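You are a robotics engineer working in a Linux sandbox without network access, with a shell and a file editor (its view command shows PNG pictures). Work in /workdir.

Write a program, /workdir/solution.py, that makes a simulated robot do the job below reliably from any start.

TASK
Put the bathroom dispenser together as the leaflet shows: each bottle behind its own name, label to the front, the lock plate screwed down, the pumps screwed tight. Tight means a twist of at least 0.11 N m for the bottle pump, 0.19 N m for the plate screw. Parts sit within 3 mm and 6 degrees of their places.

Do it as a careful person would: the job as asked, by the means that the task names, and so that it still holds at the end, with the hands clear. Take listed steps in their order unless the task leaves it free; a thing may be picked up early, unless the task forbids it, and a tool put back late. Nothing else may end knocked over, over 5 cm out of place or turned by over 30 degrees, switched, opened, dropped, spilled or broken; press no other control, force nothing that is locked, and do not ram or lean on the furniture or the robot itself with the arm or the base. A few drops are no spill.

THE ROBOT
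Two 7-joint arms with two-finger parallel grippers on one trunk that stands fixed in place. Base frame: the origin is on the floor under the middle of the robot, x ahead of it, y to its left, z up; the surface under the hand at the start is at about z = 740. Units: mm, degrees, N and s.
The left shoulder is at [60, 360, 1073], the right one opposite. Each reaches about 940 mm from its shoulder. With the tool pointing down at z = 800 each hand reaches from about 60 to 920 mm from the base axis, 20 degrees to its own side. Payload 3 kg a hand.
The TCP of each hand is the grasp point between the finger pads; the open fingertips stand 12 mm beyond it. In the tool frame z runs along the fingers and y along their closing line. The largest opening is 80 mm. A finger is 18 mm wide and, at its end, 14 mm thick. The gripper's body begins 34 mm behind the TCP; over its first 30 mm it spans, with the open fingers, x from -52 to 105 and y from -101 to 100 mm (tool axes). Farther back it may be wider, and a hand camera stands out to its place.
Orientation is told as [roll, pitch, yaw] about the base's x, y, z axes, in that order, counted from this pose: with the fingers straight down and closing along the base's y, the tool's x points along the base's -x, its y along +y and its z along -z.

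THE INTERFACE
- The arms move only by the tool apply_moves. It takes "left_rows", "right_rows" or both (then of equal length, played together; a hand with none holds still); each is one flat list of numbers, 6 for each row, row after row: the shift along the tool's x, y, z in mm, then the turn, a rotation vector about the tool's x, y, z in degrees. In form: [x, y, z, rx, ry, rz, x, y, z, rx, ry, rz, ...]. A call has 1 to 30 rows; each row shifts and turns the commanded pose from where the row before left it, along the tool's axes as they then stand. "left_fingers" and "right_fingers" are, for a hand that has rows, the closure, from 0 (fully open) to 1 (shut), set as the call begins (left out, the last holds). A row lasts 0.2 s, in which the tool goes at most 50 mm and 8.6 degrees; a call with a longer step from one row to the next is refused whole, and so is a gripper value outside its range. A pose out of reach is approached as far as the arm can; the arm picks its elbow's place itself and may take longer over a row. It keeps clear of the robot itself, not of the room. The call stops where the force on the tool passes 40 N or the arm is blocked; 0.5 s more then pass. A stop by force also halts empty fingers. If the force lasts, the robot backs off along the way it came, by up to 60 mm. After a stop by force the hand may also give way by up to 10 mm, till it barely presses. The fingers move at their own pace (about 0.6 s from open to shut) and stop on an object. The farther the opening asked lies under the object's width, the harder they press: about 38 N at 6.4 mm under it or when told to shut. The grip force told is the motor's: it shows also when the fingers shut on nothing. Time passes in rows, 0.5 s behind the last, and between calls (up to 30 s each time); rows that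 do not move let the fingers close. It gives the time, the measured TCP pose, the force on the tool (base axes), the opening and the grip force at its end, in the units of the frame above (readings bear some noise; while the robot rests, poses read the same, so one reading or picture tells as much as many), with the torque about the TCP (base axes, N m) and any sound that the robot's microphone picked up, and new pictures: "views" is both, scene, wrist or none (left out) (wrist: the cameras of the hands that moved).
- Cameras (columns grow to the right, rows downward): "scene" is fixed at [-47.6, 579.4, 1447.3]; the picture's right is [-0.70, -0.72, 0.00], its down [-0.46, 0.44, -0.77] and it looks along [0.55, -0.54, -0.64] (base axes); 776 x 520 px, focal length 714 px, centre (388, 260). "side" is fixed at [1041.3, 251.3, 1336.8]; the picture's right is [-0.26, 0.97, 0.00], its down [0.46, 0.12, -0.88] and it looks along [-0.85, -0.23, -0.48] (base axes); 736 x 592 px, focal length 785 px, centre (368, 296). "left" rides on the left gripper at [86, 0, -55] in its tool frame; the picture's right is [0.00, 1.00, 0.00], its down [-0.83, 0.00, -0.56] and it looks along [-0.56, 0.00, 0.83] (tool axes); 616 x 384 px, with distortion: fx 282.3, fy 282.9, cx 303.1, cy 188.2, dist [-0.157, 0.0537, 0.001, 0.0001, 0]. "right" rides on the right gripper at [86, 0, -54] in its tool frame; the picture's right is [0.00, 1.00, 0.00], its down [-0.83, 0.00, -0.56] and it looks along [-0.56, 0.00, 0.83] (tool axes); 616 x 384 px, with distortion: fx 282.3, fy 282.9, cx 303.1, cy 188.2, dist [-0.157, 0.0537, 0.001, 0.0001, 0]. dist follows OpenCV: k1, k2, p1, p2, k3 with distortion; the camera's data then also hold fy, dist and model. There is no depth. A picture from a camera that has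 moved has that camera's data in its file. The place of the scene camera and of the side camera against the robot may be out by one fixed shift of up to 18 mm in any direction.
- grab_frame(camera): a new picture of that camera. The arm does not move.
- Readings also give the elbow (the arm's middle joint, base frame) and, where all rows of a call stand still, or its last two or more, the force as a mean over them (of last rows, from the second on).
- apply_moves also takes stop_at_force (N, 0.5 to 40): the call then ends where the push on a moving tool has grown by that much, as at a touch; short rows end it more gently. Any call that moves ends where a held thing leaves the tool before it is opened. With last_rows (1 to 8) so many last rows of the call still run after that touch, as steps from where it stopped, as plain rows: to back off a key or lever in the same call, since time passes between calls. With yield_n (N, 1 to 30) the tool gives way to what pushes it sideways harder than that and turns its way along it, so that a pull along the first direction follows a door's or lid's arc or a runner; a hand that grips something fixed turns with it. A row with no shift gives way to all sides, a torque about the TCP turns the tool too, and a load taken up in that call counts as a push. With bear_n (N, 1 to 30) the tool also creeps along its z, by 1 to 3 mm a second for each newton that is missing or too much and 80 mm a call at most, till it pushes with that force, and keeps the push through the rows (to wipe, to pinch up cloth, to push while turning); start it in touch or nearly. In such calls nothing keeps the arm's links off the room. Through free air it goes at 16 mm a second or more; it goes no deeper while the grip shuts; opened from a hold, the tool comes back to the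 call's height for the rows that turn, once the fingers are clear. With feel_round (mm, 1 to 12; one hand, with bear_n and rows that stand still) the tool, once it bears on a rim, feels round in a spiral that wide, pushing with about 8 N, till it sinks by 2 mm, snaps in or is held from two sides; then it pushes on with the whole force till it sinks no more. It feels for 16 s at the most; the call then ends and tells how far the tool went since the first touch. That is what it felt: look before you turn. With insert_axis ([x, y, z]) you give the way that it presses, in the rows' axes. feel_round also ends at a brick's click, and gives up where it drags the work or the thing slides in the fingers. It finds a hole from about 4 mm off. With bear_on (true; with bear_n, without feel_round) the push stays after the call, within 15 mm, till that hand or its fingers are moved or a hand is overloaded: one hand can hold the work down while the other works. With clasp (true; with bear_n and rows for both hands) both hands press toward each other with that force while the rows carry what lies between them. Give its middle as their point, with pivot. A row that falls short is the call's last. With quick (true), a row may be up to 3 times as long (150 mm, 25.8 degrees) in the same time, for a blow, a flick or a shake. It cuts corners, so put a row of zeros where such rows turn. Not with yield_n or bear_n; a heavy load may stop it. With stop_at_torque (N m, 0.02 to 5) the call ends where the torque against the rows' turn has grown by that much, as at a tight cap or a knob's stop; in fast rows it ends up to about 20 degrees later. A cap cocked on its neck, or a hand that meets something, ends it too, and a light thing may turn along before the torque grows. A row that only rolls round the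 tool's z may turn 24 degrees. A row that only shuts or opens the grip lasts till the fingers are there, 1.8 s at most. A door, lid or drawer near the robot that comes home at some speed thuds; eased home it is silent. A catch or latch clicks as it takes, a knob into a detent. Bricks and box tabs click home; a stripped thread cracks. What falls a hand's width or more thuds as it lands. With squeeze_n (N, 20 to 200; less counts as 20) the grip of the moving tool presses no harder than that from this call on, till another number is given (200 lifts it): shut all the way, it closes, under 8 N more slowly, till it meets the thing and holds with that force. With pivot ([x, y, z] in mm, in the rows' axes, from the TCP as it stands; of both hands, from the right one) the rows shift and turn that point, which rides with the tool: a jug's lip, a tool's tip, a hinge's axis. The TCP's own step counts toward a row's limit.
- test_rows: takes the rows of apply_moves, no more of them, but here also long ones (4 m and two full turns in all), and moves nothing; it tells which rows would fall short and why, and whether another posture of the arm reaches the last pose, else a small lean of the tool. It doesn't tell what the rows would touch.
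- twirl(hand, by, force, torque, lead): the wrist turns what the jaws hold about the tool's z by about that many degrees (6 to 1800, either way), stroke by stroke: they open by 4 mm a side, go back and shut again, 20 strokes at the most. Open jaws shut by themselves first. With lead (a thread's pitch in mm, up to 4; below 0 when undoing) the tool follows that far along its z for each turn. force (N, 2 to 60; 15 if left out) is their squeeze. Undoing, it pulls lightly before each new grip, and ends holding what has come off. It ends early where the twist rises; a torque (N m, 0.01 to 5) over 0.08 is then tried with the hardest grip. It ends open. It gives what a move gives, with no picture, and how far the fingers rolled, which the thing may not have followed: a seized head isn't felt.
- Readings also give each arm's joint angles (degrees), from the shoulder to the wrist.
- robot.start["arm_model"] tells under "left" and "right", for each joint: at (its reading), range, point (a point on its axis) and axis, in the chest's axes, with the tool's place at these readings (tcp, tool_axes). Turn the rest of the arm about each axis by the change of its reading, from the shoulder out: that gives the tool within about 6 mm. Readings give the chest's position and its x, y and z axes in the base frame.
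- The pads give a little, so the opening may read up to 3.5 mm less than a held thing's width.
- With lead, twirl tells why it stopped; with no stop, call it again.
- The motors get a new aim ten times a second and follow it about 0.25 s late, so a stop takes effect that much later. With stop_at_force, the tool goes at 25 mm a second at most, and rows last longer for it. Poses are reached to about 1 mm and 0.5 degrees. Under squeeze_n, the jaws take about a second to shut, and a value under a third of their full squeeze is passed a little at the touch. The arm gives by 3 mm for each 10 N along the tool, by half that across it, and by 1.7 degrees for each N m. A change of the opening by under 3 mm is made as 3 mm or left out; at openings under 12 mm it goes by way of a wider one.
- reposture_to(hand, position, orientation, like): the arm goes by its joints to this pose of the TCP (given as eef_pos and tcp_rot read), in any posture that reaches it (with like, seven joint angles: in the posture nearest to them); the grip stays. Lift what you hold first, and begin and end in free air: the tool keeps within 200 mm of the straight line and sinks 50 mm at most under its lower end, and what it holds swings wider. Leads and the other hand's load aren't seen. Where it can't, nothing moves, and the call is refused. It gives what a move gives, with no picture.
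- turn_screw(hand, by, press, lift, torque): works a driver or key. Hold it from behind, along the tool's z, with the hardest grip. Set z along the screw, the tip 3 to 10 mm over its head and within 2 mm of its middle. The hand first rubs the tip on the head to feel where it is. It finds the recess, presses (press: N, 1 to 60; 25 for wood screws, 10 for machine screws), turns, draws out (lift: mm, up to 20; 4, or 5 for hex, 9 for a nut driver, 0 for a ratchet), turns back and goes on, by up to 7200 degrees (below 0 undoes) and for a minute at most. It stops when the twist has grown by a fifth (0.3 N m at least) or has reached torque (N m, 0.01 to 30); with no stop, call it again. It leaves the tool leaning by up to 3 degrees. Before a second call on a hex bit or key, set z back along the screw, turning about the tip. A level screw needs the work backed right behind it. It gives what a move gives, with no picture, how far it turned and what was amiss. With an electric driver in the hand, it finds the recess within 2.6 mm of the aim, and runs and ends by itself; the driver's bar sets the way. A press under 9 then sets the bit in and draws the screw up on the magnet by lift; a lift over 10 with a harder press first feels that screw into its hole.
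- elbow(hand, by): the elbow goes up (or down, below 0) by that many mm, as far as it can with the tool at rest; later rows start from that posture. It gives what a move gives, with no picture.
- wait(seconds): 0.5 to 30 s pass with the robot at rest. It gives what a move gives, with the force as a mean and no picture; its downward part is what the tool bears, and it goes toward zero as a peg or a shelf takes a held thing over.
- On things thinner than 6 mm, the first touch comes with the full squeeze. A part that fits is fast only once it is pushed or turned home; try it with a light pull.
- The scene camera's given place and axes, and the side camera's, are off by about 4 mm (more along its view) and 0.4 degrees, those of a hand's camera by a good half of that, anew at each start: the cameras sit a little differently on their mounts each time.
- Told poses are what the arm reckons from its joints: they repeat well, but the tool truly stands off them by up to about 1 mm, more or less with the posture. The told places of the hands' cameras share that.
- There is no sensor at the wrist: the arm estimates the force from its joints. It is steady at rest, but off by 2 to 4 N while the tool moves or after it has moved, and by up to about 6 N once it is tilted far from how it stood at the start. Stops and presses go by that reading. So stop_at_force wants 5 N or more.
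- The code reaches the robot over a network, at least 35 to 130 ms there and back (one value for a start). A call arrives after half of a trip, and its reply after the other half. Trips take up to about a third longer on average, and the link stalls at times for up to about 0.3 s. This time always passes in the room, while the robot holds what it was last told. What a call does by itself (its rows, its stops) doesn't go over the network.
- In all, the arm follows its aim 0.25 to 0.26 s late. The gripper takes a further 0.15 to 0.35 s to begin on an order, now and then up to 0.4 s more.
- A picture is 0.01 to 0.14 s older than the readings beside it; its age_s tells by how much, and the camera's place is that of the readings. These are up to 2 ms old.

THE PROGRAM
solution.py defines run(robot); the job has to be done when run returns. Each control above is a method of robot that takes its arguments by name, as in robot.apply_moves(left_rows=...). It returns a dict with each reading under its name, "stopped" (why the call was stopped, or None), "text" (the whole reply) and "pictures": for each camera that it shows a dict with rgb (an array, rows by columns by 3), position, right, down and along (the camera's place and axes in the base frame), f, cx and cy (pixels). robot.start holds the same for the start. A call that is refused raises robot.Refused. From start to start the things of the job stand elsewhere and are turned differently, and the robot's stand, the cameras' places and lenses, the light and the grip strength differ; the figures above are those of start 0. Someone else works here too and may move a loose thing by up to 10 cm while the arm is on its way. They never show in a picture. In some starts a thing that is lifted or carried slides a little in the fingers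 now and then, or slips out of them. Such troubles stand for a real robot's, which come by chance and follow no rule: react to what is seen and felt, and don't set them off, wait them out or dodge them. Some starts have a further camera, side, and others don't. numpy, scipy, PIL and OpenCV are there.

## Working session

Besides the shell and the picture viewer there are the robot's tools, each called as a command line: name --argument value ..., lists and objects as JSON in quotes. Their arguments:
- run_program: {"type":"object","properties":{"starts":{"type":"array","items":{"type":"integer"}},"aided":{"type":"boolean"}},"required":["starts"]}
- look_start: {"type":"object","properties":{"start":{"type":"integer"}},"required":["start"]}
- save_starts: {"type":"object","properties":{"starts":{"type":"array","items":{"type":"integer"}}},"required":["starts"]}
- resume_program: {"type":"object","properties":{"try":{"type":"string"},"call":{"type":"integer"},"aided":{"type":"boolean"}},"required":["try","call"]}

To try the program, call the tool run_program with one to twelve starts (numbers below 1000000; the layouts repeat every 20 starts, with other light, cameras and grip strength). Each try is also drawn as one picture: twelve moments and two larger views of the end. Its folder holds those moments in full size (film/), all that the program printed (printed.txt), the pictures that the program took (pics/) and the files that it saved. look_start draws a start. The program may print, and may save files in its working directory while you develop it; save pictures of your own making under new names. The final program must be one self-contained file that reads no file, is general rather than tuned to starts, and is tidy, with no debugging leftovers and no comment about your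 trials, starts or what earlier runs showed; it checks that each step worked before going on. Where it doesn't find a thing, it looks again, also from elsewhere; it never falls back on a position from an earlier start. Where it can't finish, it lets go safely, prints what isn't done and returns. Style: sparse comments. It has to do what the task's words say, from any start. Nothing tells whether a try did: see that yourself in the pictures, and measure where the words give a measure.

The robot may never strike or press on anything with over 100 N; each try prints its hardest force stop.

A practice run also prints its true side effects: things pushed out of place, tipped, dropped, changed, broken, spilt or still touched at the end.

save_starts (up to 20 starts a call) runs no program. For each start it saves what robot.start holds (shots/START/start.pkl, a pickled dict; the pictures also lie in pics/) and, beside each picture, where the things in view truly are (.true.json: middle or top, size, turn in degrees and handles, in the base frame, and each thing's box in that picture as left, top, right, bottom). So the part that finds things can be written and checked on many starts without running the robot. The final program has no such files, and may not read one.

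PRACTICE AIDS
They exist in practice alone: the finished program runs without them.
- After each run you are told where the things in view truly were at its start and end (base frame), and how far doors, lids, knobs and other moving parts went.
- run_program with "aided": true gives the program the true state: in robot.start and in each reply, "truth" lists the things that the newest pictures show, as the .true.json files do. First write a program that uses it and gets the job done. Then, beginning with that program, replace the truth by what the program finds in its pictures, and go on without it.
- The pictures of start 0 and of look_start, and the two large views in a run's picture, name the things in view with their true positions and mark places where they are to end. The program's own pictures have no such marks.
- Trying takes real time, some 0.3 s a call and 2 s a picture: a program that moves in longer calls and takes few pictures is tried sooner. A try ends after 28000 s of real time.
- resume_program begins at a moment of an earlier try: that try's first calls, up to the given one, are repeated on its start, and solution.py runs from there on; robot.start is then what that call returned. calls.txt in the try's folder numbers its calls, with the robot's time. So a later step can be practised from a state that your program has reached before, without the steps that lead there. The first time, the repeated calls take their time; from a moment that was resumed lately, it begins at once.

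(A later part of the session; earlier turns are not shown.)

```bash
cd /workdir; cat dev/src/f_finder.py
```

```text
# ---------------------------------------------------------------- finding things

class Finder:
    """Knows the parts of the job, and finds them with the hands' cameras."""

    def __init__(self, link):
        self.scene = scene = Scene()
        self.hands = self.right, self.left = Hand(link, "right", scene), Hand(link, "left", scene)
        self.left.other, self.right.other = self.right, self.left
        self.board = scene.board
        self.holder, self.plate = scene.add(HOLDER, "holder"), scene.add(PLATE, "lock plate")
        self.driver = scene.add(DRIVER, "screwdriver")
        self.bottles = [scene.add(model, f"{name} bottle") for name, model in BOTTLES.items()]
        self.screws = [scene.add(SCREW, "screw") for _ in POSTS]
        self.pumps = [scene.add(PUMP, "pump") for _ in POCKETS]
        self.pocket, self.labelled = {}, set()

    def survey(self):
        for hand in self.hands:
            hand.park()
        overviews = self.find_board()
        self.place_leaflet(overviews)
        for hand, zones in ((self.right, [(-220, self.pumps)]),
                            (self.left, [(230, self.bottles), (70, [self.driver, *self.screws])])):
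            overviews += self.calibrate(hand)
            self.place_leaflet(overviews)
            views = []
            for y, things in zones:
                centre = self.board.at(0, y, 0)
                views += self.scan(hand, centre)
                for thing in things:
                    thing.pose = upright(centre)
                    self.spot(thing, views, centre, (160, 190))
            for bottle in self.bottles:
                if bottle.found and not bottle.lies and self.scene.refit(bottle, views) > GOOD_MATCH:
                    self.judge_label(bottle, views)
        self.read_tags()

    def overview(self, hand, at):
        hand.other.park()
        return hand.view_from(hand.viewpoint(at, 470, 0, 22))

    def find_board(self):
        for hand, y in ((self.right, -80), (self.left, 120), (self.right, -250), (self.left, -40)):
            centre = vec(480, y, self.scene.floor)
            views = [self.overview(hand, centre)]
            if self.spot(self.board, views, centre, (220, 260)):
                self.scene.fixtures.found = True
                if all(self.spot(thing, views, self.board.p, (150, 340)) for thing in (self.holder, self.plate)):
                    return views
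        raise Trouble("the board with the holder and the plate was not found")

    def place_leaflet(self, views):
        """It stands behind the board, more or less to one side."""
        leaflet, stance = self.scene.leaflet, Stance(self.board.R, 0, (0,))
        _, leaflet.pose = search(LEAFLET, [stance], views, self.board.p, (0, 120), self.scene.resting(leaflet))[0][0]
        leaflet.found = True

    def calibrate(self, hand):
        """Corrects the camera's mount from views of the plate from opposite sides, and returns them."""
        for _ in range(3):
            views = [self.overview(hand, self.plate.p)]
            if self.scene.refit(self.plate, views) < GOOD_MATCH / 2:
                self.spot(self.plate, views, self.board.p, (150, 340))
            views += [hand.view_from(hand.viewpoint(self.plate.at(20, 0, 10), 240, yaw)) for yaw in (0, -170 * hand.side)]
            height = self.plate.p[2]
            if fit(self.plate, views, self.scene.resting(), FLAT + vec(0, 0, 5, 0, 0, 0), LEVEL,
                   (8, 6, 4, 3, 2, 2, 2), hand.lens) > GOOD_MATCH:
                rise = (self.plate.p[2] - height) * (1 if hand is self.right else 0.5)
                self.plate.pose = at_height(self.plate.p, height), self.plate.R
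                self.scene.floor += rise
                for thing in (self.board, *self.scene.things):
                    if not thing.carrier:
                        thing.pose = thing.p + Z * rise, thing.R
                for thing in (self.board, self.holder):
                    self.scene.refit(thing, views)
                return views
            hand.lens.error = np.zeros(6)
        raise Trouble(f"the {hand.name} camera did not show the plate clearly")

    def read_tags(self):
        """Gives each bottle the pocket whose name tag has its colour."""
        tags = {y: carry(self.holder.pose, NAME_TAG + (-0.5, y, 0)) for y in POCKETS}
        hand = self.looker(self.holder.p)
        views = [hand.look_at(np.vstack(list(tags.values())), self.holder, facing=-self.holder.R[:, 0])]
        share = {(bottle, y): share_of(bottle.model.solids[0].colour, tags[y], views).mean()
                 for bottle in self.bottles for y in POCKETS}
        order = max(itertools.permutations(POCKETS), key=lambda ys: sum(share[pair] for pair in zip(self.bottles, ys)))
        self.pocket = dict(zip(self.bottles, order))

    def looker(self, point):
        """The hand that is to look at a point. The other one makes room."""
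        def effort(hand):
            busy = hand.load and hand.side * (point - self.board.p)[1] < 170
            return norm(point - hand.shoulder) + 350 * bool(busy) + 0.2 * norm(point - hand.aim[0])

        hand = min(self.hands, key=effort)
        hand.other.park()
        return hand

    def scan(self, hand, centre):
        area = centre + lattice(np.linspace(-120, 120, 5), np.linspace(-100, 100, 5), 15)
        views = []
        for _ in range(3):
            views.append(hand.look_at(area, unlike=views, distances=(280, 330)))
        return views

    def seats(self, thing):
        """The places made for a thing."""
        if thing in self.pumps:
            seats = [self.board.seat(*at, STAND_HEIGHT + PUMP_STANDING) for at in STANDS]
            return seats + [bottle.seat(0, 0, BOTTLE_HEIGHT + PUMP_LOOSE) for bottle in self.bottles
                            if bottle.carrier is self.holder]
        if thing in self.screws:
            seats = [self.board.seat(*at, BLOCK_HEIGHT + SCREW_HEAD) for at in SCREW_HOLES]
            return seats + [self.plate.seat(0, y, PLATE_THICKNESS + SCREW_LOOSE) for y in POSTS if self.plate.carrier is self.holder]
        if thing in self.bottles:
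            return [self.holder.seat(0, y, POCKET_FLOOR) for y in POCKETS]
        return [self.holder.seat(0, 0, POST_HEIGHT)] if thing is self.plate else []

    def is_free(self, place, thing):
        """Whether no other thing of this kind is at the place."""
        kind = next((kind for kind in (self.bottles, self.screws, self.pumps) if thing in kind), ())
        return not any(other in kind and norm(other.p - place.p) < 9 for other in self.scene.resting(thing))

    def can_rest(self, thing, others, slack=0):
        """Whether a loose thing's pose is borne by something, and not inside anything firm."""
        above = self.scene.over_ground(thing.corners)
        if above < -14 or any(other.contains(thing.marks, 3 + slack) for other in others if other.model is not LEAFLET):
            return False
        return above < 5 + slack or Obstacles(others).clearance(thing.model, thing.pose) < 5 + slack

    def spot(self, thing, views, centre, half=(220, 140), tumbled=False):
        """Searches the views for a thing: in its seats, on the board, perhaps askew. Returns whether it shows."""
        best = GOOD_MATCH, thing.carrier, thing.local
        thing.found = False
        self.labelled.discard(thing)
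        others = [other for other in self.scene.resting() if not other.rides_on(thing)]
        look = partial(search, thing.model, views=views, centre=at_height(centre, self.scene.floor), half=half, others=others)

        def guesses():
            seats = [seat for seat in self.seats(thing) if np.all(np.abs(seat.p - centre)[:2] < half)]
            yield [(seat.carrier, seat.pose) for seat in seats if self.is_free(seat, thing)], False
            if thing in self.screws and self.plate.carrier is self.holder:
                tilt, height, _ = SCREW.stances[1]
                places = carry(self.plate.pose, lattice((-13, 0, 13), np.linspace(-128, 128, 17), PLATE_THICKNESS + height))
                yield [(None, (place - tilt @ SCREW.middle * (1, 1, 0), tilt)) for place in places], False
            for rank in zip(*look(thing.model.stances)):
                yield [(None, pose) for _, pose in rank], False
            if tumbled and thing.model not in (HOLDER, SCREW):
                by_leaflet = look(thing.model.stances, others=[other for other in others if other.model is not LEAFLET])
                yield [(None, pose) for _, pose in itertools.chain(*by_leaflet)], True
                ranked = sorted(itertools.chain(*look(thing.model.tumbles, fineness=30)), key=lambda entry: -entry[0])
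                borne = (pose for _, pose in ranked if self.can_rest(Thing(thing.model, pose), others, 10))
                yield [(None, pose) for pose in itertools.islice(borne, 24)], True

        for poses, askew in guesses():
            for thing.carrier, pose in poses:
                thing.pose = pose
                if askew:
                    match = fit(thing, views, others, ASKEW, reaches=WIDE) - 0.1
                else:
                    match = self.scene.refit(thing, views)
                match -= 0.2 * thing.suspect
                if match > best[0] and self.is_free(thing, thing) and (
                        norm(thing.p - pose[0]) < 12 if thing.carrier else self.can_rest(thing, others)):
                    best = match, thing.carrier, thing.local
            if best[0] > SURE_MATCH:
                break
        thing.match, thing.carrier, thing.local = best
        thing.found = thing.match > GOOD_MATCH
        return thing.found

    def confirm(self, thing):
        """Looks at a thing where it should be. Returns whether it is there."""
        hand, views = self.looker(thing.p), []
        for _ in range(2):
            views.append(hand.look_at(thing.marks, thing, views))
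            if self.scene.shows(thing, views[-1:]) and thing.match > GOOD_MATCH + 0.2 * thing.suspect:
                return True
        return False

    def find(self, thing):
        if not (thing.held or thing.found and self.confirm(thing) or self.look_for(thing)):
            thing.found = False
            raise Trouble(f"the {thing.name} was not found")
        if thing in self.pumps and thing.fallen and not thing.held:
            self.read_nozzle(thing)
        if thing is self.driver and not thing.held:
            thing.pose = thing.p, thing.R @ spin(Z * thing.roll)

    def look_for(self, thing):
        thing.found = False
        zones = sorted((self.board.at(0, y, 0) for y in (-220, 0, 220)), key=lambda zone: norm(zone - thing.p))
        return any(self.spot(thing, self.scan(self.looker(centre), centre), centre, tumbled=True) and self.confirm(thing)
                   for centre in [at_height(thing.middle, self.scene.floor), *zones])

    def read_nozzle(self, pump):
        """Finds where a pump's nozzle points. Returns how far that is turned from where it was thought to."""
        hand, views, before = self.looker(pump.p), [], pump.R
        for pitches in [(0, -14)] * 3 if pump.fallen else [(12, 5)] * 2:
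            views.append(hand.look_at(ring(pump.at(0, 0, 25), 28), pump, views, distances=(180,), pitches=pitches))
        if not self.scene.shows(pump, views):
            raise Trouble("the pump is not where it was")
        nozzles = [Thing(NOZZLE, (pump.p, pump.R @ spin(Z * turn))) for turn in range(0, 360, 4)]
        nozzles = [nozzle for nozzle in nozzles if self.scene.over_ground(nozzle.corners) > -2] or nozzles[:1]
        for nozzle in nozzles:
            fit(nozzle, views, self.scene.resting(pump) * pump.fallen, vec(0, 0, 0, 0, 0, 2), pump.R, (2, 2))
        pump.pose = max(nozzles, key=lambda nozzle: nozzle.match).pose
        return heading(before.T @ pump.R[:, 0])

    def faces(self, bottle, views):
        """For each side of a bottle that the views show, how much print it bears."""
        found = {}
        for yaw, view in itertools.product(SIDES, views):
            pose = compose(bottle.pose, upright((0, 0, 0), yaw))
            points = carry(pose, LABEL)
            few = points[::4, ::4].reshape(-1, 3)
            facing = unit(few.mean(0) - view.eye[0]) @ pose[1][:, 0]
            if facing > 0.3 and view.sees(few, self.scene.resting(), bottle).mean() > 0.9:
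                found[yaw] = max(found.get(yaw, 0), lettering(view, points))
        return found

    def judge_label(self, bottle, views):
        """Turns a bottle's frame so that the label is on its -x side, if the views tell. Returns the unseen sides."""
        faces = self.faces(bottle, views)
        unseen = [yaw for yaw in SIDES if yaw not in faces]
        printed = max(faces.values(), default=0) > PRINTED
        if printed or len(unseen) <= 1:
            yaw = max(faces, key=faces.get) if printed or not unseen else unseen[0]
            bottle.pose = compose(bottle.pose, upright((0, 0, 0), yaw))
            self.labelled.add(bottle)
        return unseen

    def look_at_side(self, bottle, yaw):
        pose = compose(bottle.pose, upright((0, 0, 0), yaw))
        points = carry(pose, LABEL[::6, ::6].reshape(-1, 3))
        return self.looker(bottle.p).look_at(points, bottle, facing=-pose[1][:, 0])

    def read_label(self, bottle):
        views, unseen = [], SIDES
        for yaw in sorted(SIDES, key=lambda yaw: abs(wrap(bottle.yaw + yaw - 180))):
            if bottle not in self.labelled and yaw in unseen:
                views.append(self.look_at_side(bottle, yaw))
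                unseen = self.judge_label(bottle, views)
        if bottle not in self.labelled:
            bottle.pose = compose(bottle.pose, upright((0, 0, 0), unseen[0]))
            self.labelled.add(bottle)
```

```bash
cd /workdir; sed -n 1,330p dev/src/e_hands.py
```

```text
# ---------------------------------------------------------------- hands in the scene

PARKED, APART = 540.0, 270.0
ACROSS = PARKED - APART
SHUT = 0.8


@lru_cache(None)
def leaning(lean, half):
    return spin(Y * (90 + lean)) @ spin(Z * half)


def fingertips_at(point, R):
    """The tool's pose that has the lowest edge of the fingers at a point."""
    ends = FINGER_ENDS @ R.T
    return point - ends[ends[:, 2] < ends[:, 2].min() + 1].mean(0), R


class Scene:
    """The things on the board, as last seen."""

    def __init__(self):
        self.floor = TABLE_HEIGHT + BOARD_THICKNESS
        self.board = Thing(BOARD, upright((470, 0, self.floor)), "board", False)
        self.things = []
        self.fixtures = self.add(FIXTURES, "stands", self.board)
        self.leaflet = self.add(LEAFLET, "leaflet", self.board)

    def add(self, model, name, carrier=None):
        self.things.append(Thing(model, upright((0, 0, 0)), name, False, carrier))
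        return self.things[-1]

    def resting(self, *but):
        return [thing for thing in self.things if thing.found and not thing.held and thing not in but]

    @property
    def ceiling(self):
        tops = [thing.corners[:, 2].max() for thing in self.resting(self.leaflet)]
        return max([self.floor + POCKET_FLOOR + BOTTLE_HEIGHT, *tops]) + 22

    def on_board(self, points, margin=0.0):
        return np.all(np.abs(carry(inverse(self.board.pose), points)[:, :2]) < BOARD_HALF + margin, axis=1)

    def over_ground(self, points):
        """How far the lowest point is above the board, or above the table beside it."""
        return (points[:, 2] - self.floor + BOARD_THICKNESS * ~self.on_board(points, 8)).min()

    def obstacles(self, *but):
        return Obstacles(self.resting(*but))

    def way_down(self, model, tool, obstacles):
        """The least gap round a hand on its way down to a pose."""
        gap = Obstacles.FAR * (self.over_ground(carry(tool, model.corners)) > 0)
        for height in (4, 15, 35, 70):
            if gap > 2:
                gap = min(gap, obstacles.clearance(model, drawn(tool, height)))
        return gap

    def across(self, thing, side):
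        """The grasps at one station of a fallen thing."""
        rolled = spin(Z * thing.roll)
        for lean, half in itertools.product(side.leans, (0, 180)):
            R = rolled @ leaning(lean, half)
            p = Z * side.station - R[:, 2] * side.back
            p += thing.R[2] * max(0, 0.6 - self.over_ground(carry(compose(thing.pose, (p, R)), FINGER_ENDS)))
            yield Grasp((p, R), side.opening, side.width, abs(lean) / 40, True)

    def grasps(self, thing):
        if thing.tipped:
            return [grasp for side in thing.model.sides for grasp in self.across(thing, side)]
        return thing.model.grasps

    def snatches(self, thing):
        """Grasps that start beside or askew of a hemmed-in thing, which the fingers then drag into line."""
        obstacles, cloud, grasps = self.obstacles(thing), carry(thing.pose, thing.model.cloud), []
        aside, ends = unit(np.cross(Z, thing.R[:, 2])), thing.model.corners[:, 2]
        for station, skew, offset in itertools.product(np.arange(ends.min(), ends.max() + 2, 6), range(-40, 41, 10), range(-30, 31, 10)):
            pivot, ghosts = thing.at(0, 0, station), []
            for share in (0.5, 1):
                S = spin(Z * skew * share)
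                ghosts.append(Thing(thing.model, (pivot + share * offset * aside + S @ (thing.p - pivot), S @ thing.R)))
            if all(obstacles.clearance(thing.model, raised(ghost.pose, 5)) > 0 for ghost in ghosts) or not (skew or offset):
                for grasp in self.across(ghosts[1], Side(station, 0, 0, (0, 20, -20, 40, -40), 4)):
                    tool = compose(ghosts[1].pose, grasp.pose)
                    x, y, z = carry(inverse(tool), cloud).T
                    opening = 10 * int(np.abs(y[np.abs(x) < 14]).max(initial=0) / 5 + 2)
                    cost = grasp.cost + (abs(skew) + abs(offset)) / 40 + (station > ends.max() - 20) + (station < ends.min() + 5)
                    if opening <= 80 and all(np.any((np.abs(x - pad) < 3.5) & (z < FINGERTIP - 3)) for pad in (-3.5, 3.5)):
                        grasps.append(grasp._replace(opening=opening, cost=cost, start=compose(inverse(thing.pose), tool)))
        return grasps

    def pinches(self, screw):
        """Ways to pick a lying screw up anyhow. The fingers turn it into line as they shut."""
        point = at_height(screw.middle, screw.corners[:, 2].min() + 0.8)
        grasps = []
        for skew, half, lean in itertools.product((0, 25, -25, 50, -50), (0, 180), (0, 30, -30, 50, -50)):
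            pose = compose(inverse(screw.pose), fingertips_at(point, pointing(heading(screw.R[:, 2]) + half + skew, lean)))
            grasps.append(Grasp(pose, 20 + abs(skew) // 4, 0, abs(skew) / 25 + abs(lean) / 30, True, pose))
        return grasps

    def centred(self, thing, grasp, obstacles):
        """A snatch, begun a little to one side where the hand has more room."""
        (p, R), model, itself = grip_on(thing, grasp), gripper(grasp.opening), Obstacles([thing])
        nudges = sorted(itertools.product((-4, -2, 0, 2, 4), repeat=3), key=norm)
        tool = max(((p + (x, y, 0), spin(Z * 1.2 * yaw) @ R) for x, y, yaw in nudges),
                   key=lambda tool: min(10, self.way_down(model, tool, obstacles), 3 * itself.clearance(model, tool)))
        return grasp._replace(start=compose(inverse(thing.pose), tool))

    def refit(self, thing, views, reaches=NEAR):
        """Fits a thing in the ways that it can have moved where it is, with no more play than it needs."""
        if thing.model is SCREW and not thing.carrier:
            return fit_area(thing, views, self.resting(thing))
        tries, frame = [(thing.pose, FLAT if thing.fallen else thing.model.standing)], LEVEL
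        if thing.held:
            hand = thing.carrier
            plays = thing.model.in_hand if views[0].lens is hand.lens else [IN_OTHER_HAND]
            slid = [(thing.p + slide * hand.pose[1] @ hand.slideway, thing.R) for slide in (6, 12)]
            tries = [(thing.pose, play) for play in plays] + [(pose, plays[-1]) for pose in slid]
            frame = hand.pose[1] @ spin(Y * heading(thing.local[1][::-2, 2]))
        best = -np.inf, None, 0
        for start, play in tries:
            if best[0] < SURE_MATCH:
                thing.pose = start
                if fit(thing, views, self.resting(), play, frame, reaches) > best[0] + 0.1:
                    best = thing.match, thing.pose, thing.support
        thing.pose = best[1]
        for thing.pose in thing.doubles if 0.35 < best[0] < 0.92 else ():
            if fit(thing, views, self.resting(), FLAT, LEVEL, reaches) > best[0] + 0.06 and thing.support > best[2]:
                best = thing.match, thing.pose, thing.support
        thing.match, thing.pose, thing.support = best
        return thing.match

    def shows(self, thing, views, within=np.inf):
        """Whether the views show a thing about where it should be. If so, its pose is refined."""
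        if thing.held and not thing.model.in_hand:
            return True
        before = thing.pose
        near = self.refit(thing, views), thing.pose
        if thing.match < SURE_MATCH:
            thing.pose = before
            if self.refit(thing, views, WIDE) < near[0] + 0.1 * (near[0] > GOOD_MATCH):
                thing.match, thing.pose = near
        if thing.match > GOOD_MATCH and (thing.held or norm(thing.p - before[0]) < within):
            return True
        thing.pose = before
        return False


class Obstacles:
    FAR = 30.0

    def __init__(self, things):
        self.cloud = np.vstack([np.zeros((0, 3))] + [carry(thing.pose, thing.model.cloud) for thing in things])

    def distance(self, point):
        return np.linalg.norm(self.cloud - point, axis=1).min(initial=np.inf)

    def clearance(self, model, pose):
        """The gap round a model at a pose."""
        local, gap = carry(inverse(pose), self.cloud), self.FAR
        local = local[np.all((local > model.corners.min(0) - gap) & (local < model.corners.max(0) + gap), axis=1)]
        for solid in model.solids:
            near = np.all((local > solid.corners.min(0) - gap) & (local < solid.corners.max(0) + gap), axis=1)
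            gap = solid.distance(local[near]).min(initial=gap)
            if gap < 0:
                break
        return gap


def grip_on(thing, grasp):
    """The tool's pose as the fingers begin to shut."""
    return compose(thing.pose, grasp.start or grasp.pose)


class Hand(Arm):
    """An arm with its camera and its load, which keeps clear of the scene."""

    def __init__(self, link, name, scene):
        super().__init__(link, name)
        self.scene, self.other = scene, None
        self.lens = Lens(link.now["pictures"][name], self.pose)
        self.load, self.grasp, self.misses = None, None, []

    @property
    def body(self):
        return Thing(gripper(round(self.width)), self.pose)

    def parts(self, tool):
        """The hand and its load with the tool at a pose."""
        load = [Thing(self.load.model, compose(tool, self.load.local))] if self.load else []
        return [Thing(gripper(round(self.width)), tool), *load]

    def height(self, tool):
        """How far hand and load are above the board."""
        return min(part.corners[:, 2].min() for part in self.parts(tool)) - self.scene.floor

    def above(self, pose, extra=0.0):
        """The pose, raised till hand and load are over everything on the board."""
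        return raised(pose, max(0, self.scene.ceiling + extra - self.scene.floor - self.height(pose)))

    def from_other(self, pose):
        """How far the wrist is from the other arm's shoulder."""
        return norm((backed(pose, WRIST_BACK)[0] - self.other.shoulder)[:2])

    def leeway(self, goals):
        """The least room, up to what is enough, that the joints and the other arm leave on the way through these poses."""
        way = self.way(goals, 40, 20)
        return min(6, self.room(way).min(), min(map(self.from_other, way)) / 5 - 50)

    def reach(self, pose, opening=None):
        if not self.load and self.wound > 95:
            self.park()
        self.travel(pose, opening)
        self.raise_elbow()

    def travel(self, pose, opening):
        """Up, across and down to a pose. The hand turns where the arm has room for it, and rises near the leaflet."""
        if -self.side * pose[0][1] > ACROSS:
            self.other.park(pose[0][1])
        leaflet, start, goal = Obstacles([self.scene.leaflet] * self.scene.leaflet.found), self.above(self.aim), self.above(pose)
        bend = max([], [(start[0], goal[1])], [(goal[0], start[1])], key=lambda bend: self.leeway([start, *bend, goal]))
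        for extra in range(0, 161, 20):
            goals = [self.above(end, extra) for end in (start, *bend, goal)]
            parts = [part for tool in self.way(goals, 40, 20) for part in self.parts(tool)]
            if all(part.corners[:, 2].min() > self.scene.ceiling - 8 and leaflet.clearance(part.model, part.pose) > 8
                   for part in parts):
                break
        goals = goals[norm(goals[0][0] - self.aim[0]) < 2:] + [pose] * (norm(goals[-1][0] - pose[0]) > 0.1)
        if opening is not None and abs(opening - self.width) > 3:
            self.go(*goals[:1])
            self.go(*goals[1:] or goals, opening=opening)
        else:
            self.go(*goals)
        self.feel_load()

    def is_clear(self, start, goal, obstacles):
        """Whether hand and load pass from one pose to the other with room to spare."""
        way = self.way([start, goal], 20, 12)[::-1]
        if not all(self.height(tool) > 10 and self.from_other(tool) > 235
                   and all(obstacles.clearance(part.model, part.pose) > 11 for part in self.parts(tool)) for tool in way):
            return False
        _, room, knuckles = self.postures(way)
        return room.min() > 3 and min(map(obstacles.distance, knuckles)) > WRIST_RADIUS

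    def low_ways(self, pose):
        """Ways to a pose that begin low down and rise on the way; first those from which the load would fall least."""
        scene, ends = self.scene, (self.aim, pose)
        heights, top = [self.height(end) for end in ends], scene.ceiling - scene.floor
        corners = np.vstack([ring(pose[0], radius, 12) for radius in (70, 120, 180)])
        corners = [self.aim[0], pose[0], *corners[scene.on_board(corners, -50)]]
        ways = []
        for low, corner, turned in itertools.product((14, 30, 48, 66, 95, 125), corners, (0, 1)):
            for high in {max(top, heights[1]), max(low, heights[1], top * (heights[1] > 100))}:
                stops = (self.aim[0], 0, max(low, heights[0])), (corner, turned, low), (corner, 1, high), (pose[0], 1, high)
                way = [(at_height(p, ends[end][0][2] + level - heights[end]), ends[end][1]) for p, end, level in stops]
                levels = [heights[0], *(level for _, _, level in stops), heights[1]]
                lengths = [norm(b[0] - a[0]) for a, b in itertools.pairwise([self.aim, *way, pose])]
                ways.append((np.convolve(levels, (1, 1), "valid") @ lengths + 60 * sum(lengths), way))
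        return [way for _, way in sorted(ways, key=lambda entry: entry[0])]

    def bring(self, pose):
        """Like `reach`, but round things rather than over them."""
        if -self.side * pose[0][1] > ACROSS:
            self.other.park(pose[0][1])
        obstacles, known = self.scene.obstacles(), {}

        def clear(start, goal):
            key = np.round(np.vstack([*start, *goal]), 2).tobytes()
            if key not in known:
                known[key] = self.is_clear(start, goal, obstacles)
            return known[key]

        for way in self.low_ways(pose) if self.height(self.aim) < 130 else ():
            if clear(way[0], way[0]) and all(clear(*leg) for leg in itertools.pairwise(way)):
                self.go(*way, pose, step=22.0)
                return self.feel_load()
        self.reach(pose)

    def parking(self, y=0.0):
        """A pose that leaves room for the other hand, where it is and at this y. A load stays over the board."""
        if not self.load:
            out = max(ACROSS, self.side * y, self.side * self.other.aim[0][1]) + APART
            return vec(400, self.side * out, 1090), pointing(0)
        spot = np.maximum(self.scene.board.at(-30, self.side * 250, 0), (420, -np.inf, 0))
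        turns = [spin(Z * yaw) @ self.aim[1] for yaw in sorted(range(-180, 180, 30), key=abs)]
        poses = [self.above((spot, R)) for R in turns if self.side * R[1, 2] < 0.2]
        return poses[np.argmax(self.room(poses) > 8)]

    def park(self, y=0.0):
        pose = self.parking(y)
        if norm(pose[0] - self.aim[0]) > 15:
            self.travel(pose, None if self.load else 80)
        if not self.load and self.wound > 60:
            with suppress(Trouble):
                self.unwind(*pose)

    def ease(self, poses, grasps, obstacles):
        """What it costs to come down to each pose, open for its grasp; infinite where that can't be done."""
        costs, fair = np.full(len(poses), np.inf), {}
        for i, ((p, R), grasp) in enumerate(zip(poses, grasps)):
            across, wrist = -self.side * p[1], p - WRIST_BACK * R[:, 2]
            from_own = min(norm((point - self.shoulder)[:2]) for point in (p, wrist))
            missed = sum(norm(p - miss[0]) < 20 and norm(R - miss[1]) < 0.6 for miss in self.misses)
            if (across < ACROSS + 110 * (not self.other.load) and self.from_other((p, R)) > 235
                    and from_own > 265 and R[2, 2] < 0.3 and R[2, 0] > -0.9 and missed < 2):
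                gap = self.scene.way_down(gripper(grasp.opening), (p, R), obstacles)
                if gap > 2:
                    fair[i] = (ramp(across, 0, ACROSS) + 1.5 * (across > ACROSS) + 3 * ramp(-from_own, -310, -265)
                               + 4 * ramp(-gap, -10, -2) + 2 * missed)
        if fair:
            ends, top = [poses[i] for i in fair], self.scene.ceiling + 110
            joints, rooms, knuckles = self.postures(ends + [(at_height(p, max(p[2] + 30, top)), R) for p, R in ends])
            for i, q, room, knuckle in zip(fair, joints, rooms.reshape(2, -1).min(0), knuckles):
                gap = obstacles.distance(knuckle) - WRIST_RADIUS
                if room > 3 and gap > 0:
                    costs[i] = fair[i] + 1.5 * ramp(-room, -18, -3) + 4 * ramp(-gap, -25, 0) + 1.5 * ramp(-q[5], -25, -5)
        return costs

    # looking

    def in_the_way(self, tool):
        moving = {self.other.body: self.other.pose}
        if self.other.load:
            moving[self.other.load] = self.other.load.pose
        if self.load:
            moving[self.load] = compose(tool, self.load.local)
        return moving
```

```bash
cd /workdir; sed -n 330,600p dev/src/e_hands.py
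```

```text
    def view(self):
        self.play([STILL], views="wrist")
        return View(self.link.now["pictures"][self.name], self.lens, self.pose, self.width, self.in_the_way(self.pose))

    def view_from(self, pose):
        """A view from a pose, or from as near to it as the arm reaches."""
        inward = unit(at_height(self.shoulder, pose[0][2]) - pose[0])
        poses = [(pose[0] + inward * distance, pose[1]) for distance in range(0, 241, 20)]
        self.reach(poses[np.argmax(self.room(poses) > 8)])
        return self.view()

    def viewpoint(self, at, distance, yaw, pitch=0.0, aside=0.0):
        R = pointing(yaw, pitch)
        ray = R @ spin(Y * -25) @ spin(X * aside) @ Z
        p = at - ray * distance - R @ self.lens.mount[0]
        return p + ray * (self.above((p, R))[0][2] - p[2]) / ray[2], R

    def look_at(self, points, subject=None, unlike=(), facing=None, distances=(200, 290), pitches=(0, 18, -14)):
        """A view of the points, from the nearest place that shows most of them from a new side."""
        centre, others = points.mean(0), self.scene.resting()
        leans = [(0, 0), (0, 30), (0, -30)] if self.load else [(pitch, 0) for pitch in pitches]
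        poses = [self.viewpoint(centre, distance, yaw, *lean)
                 for distance in distances for yaw in range(0, 360, 30) for lean in leans]
        leaflet = Obstacles([self.scene.leaflet] * self.scene.leaflet.found)
        here, wrist = self.aim[0], self.read("joint angles")[6]
        options = []
        for pose, room in zip(poses, self.room(poses)):
            if room > 8 and self.side * pose[0][1] > -ACROSS and norm((pose[0] - self.other.aim[0])[:2]) > 240:
                sight = Sight(self.lens, pose, self.width, self.in_the_way(pose))
                side = unit(sight.eye[0] - centre)
                cost = norm(pose[0] - here) / 3000 + abs(self.wrist_angle(*pose) - wrist) / 2000
                cost += norm(sight.eye[0] - centre) / 1000 + ramp(-room, -28, -8) / 4
                cost += max([ramp(side @ unit(view.eye[0] - centre), 0.7, 1) / 2 for view in unlike], default=0)
                behind = points + (points - sight.eye[0]) * (points[:, 2:] - self.scene.floor) / (sight.eye[0] - points)[:, 2:]
                cost += 0.3 * np.mean(~self.scene.on_board(behind))
                cost += 0 if facing is None else ramp(-side @ facing, -0.55, -0.2)
                options.append((cost, sight))
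        best, chosen = np.inf, None
        for cost, sight in sorted(options, key=lambda option: option[0]):
            if cost < best and all(leaflet.clearance(part.model, part.pose) > 20 for part in self.parts(sight.hand.pose)):
                cost += 1 - sight.sees(points, others, subject).mean()
                if cost < best:
                    best, chosen = cost, sight.hand.pose
        if chosen is None and max(distances) < 400:
            return self.look_at(points, subject, unlike, facing, (200, 300, 400))
        if chosen is None:
            raise Trouble(f"the {self.name} hand can't look there")
        self.reach(chosen)
        return self.view()

    def check(self, thing, view=None):
        """Refines a thing's pose from where the hand is. A doubt that another look has cleared is not raised twice."""
        view, (p, R), match = view or self.view(), thing.pose, thing.match
        in_view = view.sees(thing.marks, self.scene.resting(), thing).mean() > 0.3
        if in_view and not self.scene.shows(thing, [view], 25):
            thing.match = match
            if thing.doubted is None or norm(thing.doubted - thing.local[0]) > 3:
                thing.doubted = thing.local[0]
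                thing.phantoms += [thing.middle] * (thing.carrier is None)
                raise Trouble(f"the {thing.name} is not where it was")
        if not thing.held and thing.match < min(SURE_MATCH, match - 0.2) and norm(thing.p - p) < 5:
            thing.match, thing.pose = match, (p, R)
        if R[:, 2] @ thing.R[:, 2] < 0:
            raise Trouble(f"the {thing.name} lies the other way round")

    # handling

    @property
    def hold(self):
        """The grasp as it is now."""
        return self.grasp._replace(pose=inverse(self.load.local))

    @property
    def load_slid(self):
        return abs(self.width - self.grasp.width) > 3 or self.width < SHUT

    @property
    def slideway(self):
        """The way in which a load slides between the pads, in the tool's frame."""
        return unit(-self.pose[1][2] * (1, 0, 1) + 0.01 * Z)

    def feel_load(self):
        if self.load and self.load_slid:
            raise Trouble(f"the {self.load.name} slipped in the fingers")

    def span(self, local):
        """How wide the load is between the pads, at this pose in the tool's frame."""
        x, y, z = carry(local, self.load.model.cloud).T
        between = y[(np.abs(x) < 9.5) & (z > -8) & (z < FINGERTIP)]
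        return np.ptp(between) if len(between) else 0.0

    def find_load(self):
        """Finds the load again where it has slid in the fingers. If they now hold another part of it, the grasp is rough."""
        thing, views, slid = self.load, [self.view()], self.load_slid
        if not slid and self.scene.shows(thing, views):
            return
        (p, R), down, step = thing.local, self.slideway, min(6, np.ptp(thing.model.corners[:, 2]) / 8)
        slides = [n * step for n in range(-1, 11) if abs(self.span((p + n * step * down, R)) - self.width - 1) < 4]
        likeliest = np.median(slides) if slid and slides else 0
        best = 0, 0, (p + likeliest * down, R)
        for reaches, guesses in ((NEAR, itertools.product((0, -1, 1), slides[:5] or [0], (0, -8, 8, -16, 16, -26, 26))),
                                 (WIDE, itertools.product([0], step * np.arange(-1, 5), range(-120, 49, 8)))):
            for x, slide, tilt in guesses if best[1] < 0.6 else ():
                thing.local = spin(Y * tilt) @ (p + slide * down) + step * x * X, spin(Y * tilt) @ R
                match = fit(thing, views, self.scene.resting(), SLID, self.pose[1], reaches)
                match -= min(0.12, 0.03 * norm([x, (slide - likeliest) / step, tilt / 10]))
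                if match > GOOD_MATCH and match + thing.support / 300 > best[0]:
                    best = match + thing.support / 300, match, thing.local
        thing.local, thing.doubted = best[2], None
        rough = self.grasp.rough or slid and thing.model is not DRIVER or norm(rotvec_of(R.T @ thing.local[1])) > 30
        self.grasp = self.hold._replace(width=self.width, rough=rough)

    def is_caught(self):
        """Whether a light pull shows that the load hangs in a thread."""
        thing, start = self.load, self.aim
        if (thing.model not in (SCREW, PUMP) or thing.p[2] < self.scene.floor + POST_HEIGHT
                or self.scene.obstacles().clearance(thing.model, thing.pose) > 5):
            return False
        self.play([STILL] * 3)
        before = self.read("wrist_force")[2]
        self.play(self.rows([raised(start, 6)], 3.0) + [STILL] * 3)
        caught = self.read("wrist_force")[2] < np.clip(before, -1, 2) - 5
        if caught:
            self.play(self.rows([start], 3.0))
        return caught

    def unthread(self):
        """Turns the load back till it is free. Returns whether it is."""
        for _ in range(4):
            if not self.is_caught():
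                return True
            p, R = self.load.pose
            self.play(self.rows([self.holding_at((p, spin(Z * 35) @ R))], 10.0))
        return False

    def rise(self, extra):
        """Goes up till it is this far over everything. Returns whether it got there."""
        for _ in range(12):
            top = self.above(self.aim, extra)
            if top[0][2] < self.aim[0][2] + 5:
                return True
            if self.strained:
                self.hoist(min(30, top[0][2] - self.aim[0][2]))
            elif self.play(self.rows([top], 15.0)) and not self.strained:
                break
        return False

    def retreat(self):
        """Leaves whatever it was at, into free air, in the usual posture."""
        self.play([STILL] * 3)
        if self.load and (self.grip(0) < SHUT or not self.unthread()):
            self.load.found = False
            self.leave(None)
        if not self.load:
            self.grip(min(80, self.width + 18))
            meeting = self.other.load and norm(self.other.pose[0] - self.pose[0]) < 220
            self.play(self.rows([backed(self.aim, 100 if meeting else 20)], 8.0))
        with suppress(Trouble):
            if self.rise(30) and (self.strained or self.wound > 60) and self.rise(60):
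                self.unwind(*self.above(self.aim, 100) if self.load else self.parking())
        self.strained = False
        if not self.load:
            self.grip(80)

    def close_on(self, thing, grasp):
        off = self.pose[1].T @ (grip_on(thing, grasp)[0] - self.pose[0])
        width = self.grip(0, thing.model.squeeze)
        if not (SHUT < width < grasp.opening - 5 if grasp.start else grasp.width - 4.5 < width < grasp.width + 2):
            self.grip(grasp.opening)
            thing.found = thing.held or thing.model is not SCREW
            raise Trouble(f"the {thing.name} was not gripped well")
        p, R = inverse(grasp.pose)
        thing.carrier, thing.local = self, (p + off * (1, 0, 1), R)
        self.load, self.grasp = thing, grasp._replace(width=width)

    def pick(self, thing, grasp):
        def over():
            return drawn(grip_on(thing, grasp), drop)

        drop = thing.corners[:, 2].max() + 24 - grip_on(thing, grasp)[0][2]
        self.misses.append(grip_on(thing, grasp))
        self.reach(self.above(over()), grasp.opening)
        self.check(thing)
        self.go(over())
        self.check(thing)
        self.settle(over())
        if self.sink(grip_on(thing, grasp)) and self.pose[0][2] > grip_on(thing, grasp)[0][2] + 1.5:
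            raise Trouble(f"the fingers met something on their way to the {thing.name}")
        self.close_on(thing, grasp)
        self.misses.pop()
        if not self.unthread():
            raise Trouble(f"the {thing.name} hangs in its thread")
        self.shift(Z * 14, step=7.0)
        self.feel_load()

    def push(self, thing, start, way):
        """Pushes a thing along with the shut fingers."""
        over = drawn(start, thing.corners[:, 2].max() + 25 - start[0][2])
        self.misses.append(start)
        self.other.park()
        self.reach(self.above(over), 0)
        self.check(thing)
        self.go(over)
        self.settle(over)
        if self.sink(raised(start, 6)) or self.sink(start, 6, 1.5) and self.pose[0][2] > start[0][2] + 3:
            raise Trouble(f"the fingers met something on their way to the {thing.name}")
        level = max(start[0][2], self.pose[0][2] + 0.4)
        self.sink((at_height(start[0] + way + 4 * unit(way), level), start[1]), 15)
        thing.pose = thing.p + at_height(self.pose[0] - start[0], 0) - 4 * unit(way), thing.R
        self.go((self.aim[0] - 3 * unit(way), start[1]), drawn(self.aim, 20), step=8.0)
        self.go(self.above(self.aim))

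    def holding_at(self, pose):
        """The tool's pose that puts the load at this pose."""
        return compose(pose, inverse(self.load.local))

    def easiest(self, seats):
        """The seat that the load is most easily put on."""
        poses = [raised(self.holding_at(seat.pose), 4 * self.grasp.rough) for seat in seats]
        costs = self.ease(poses, [self.grasp] * len(poses), self.scene.obstacles())
        if not np.isfinite(costs.min()):
            raise Trouble(f"the {self.name} hand can't put the {self.load.name} in its place")
        return seats[np.argmin(costs + [norm(rotvec_of(R.T @ self.aim[1])) / 1000 for _, R in poses])]

    def hover(self, seat, height):
        """Brings the load over a seat, looking at the load and at what it is to go on."""
        self.other.park()
        self.bring(raised(self.holding_at(seat.pose), height + 10))
        for _ in range(2):
            view = self.view()
            self.check(self.load, view)
            if seat.carrier in self.scene.things and not self.scene.shows(seat.carrier, [view], 25):
                self.check(seat.carrier.carrier or seat.carrier, view)
            self.settle(raised(self.holding_at(seat.pose), height), self.load.local[0])

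    def lower(self, pose, force=8.0):
        """Lowers the load till it rests. Returns how far it stays above the pose."""
        tool = self.holding_at(pose)
        if self.aim[0][2] < tool[0][2] + 16 or not self.sink(raised(tool, 4), force):
            self.sink(raised(tool, -9), force, 1.5)
        self.feel_load()
        return self.load.p[2] - pose[0][2]

    def lower_in(self, pose, slack=2.0, depth=5.0):
        """Lowers the load into its place, feeling round for the opening where it stands on a rim."""
        gap, before = self.lower(pose), np.inf
        while slack < gap < before - 2:
            self.play([STILL] * 2, bear_n=6, feel_round=4, insert_axis=(self.aim[1].T @ -Z).tolist())
            before, gap = gap, self.lower((at_height(self.load.p, pose[0][2]), self.load.R))
        if not -depth < gap <= slack:
            raise Trouble(f"the {self.load.name} does not come to rest in its place")

    def leave(self, onto):
        self.load.pass_to(onto)
        self.load = None

    def withdraw(self, opening):
        self.grip(opening)
        self.go(backed(self.aim, 20), step=8.0)
        self.go(self.above(self.aim))

    def put_in(self, seat, height, slack=2.0):
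        self.hover(seat, height)
        self.lower_in(seat.pose, slack)
        self.leave(seat.carrier)
        self.withdraw(self.grasp.opening)
```

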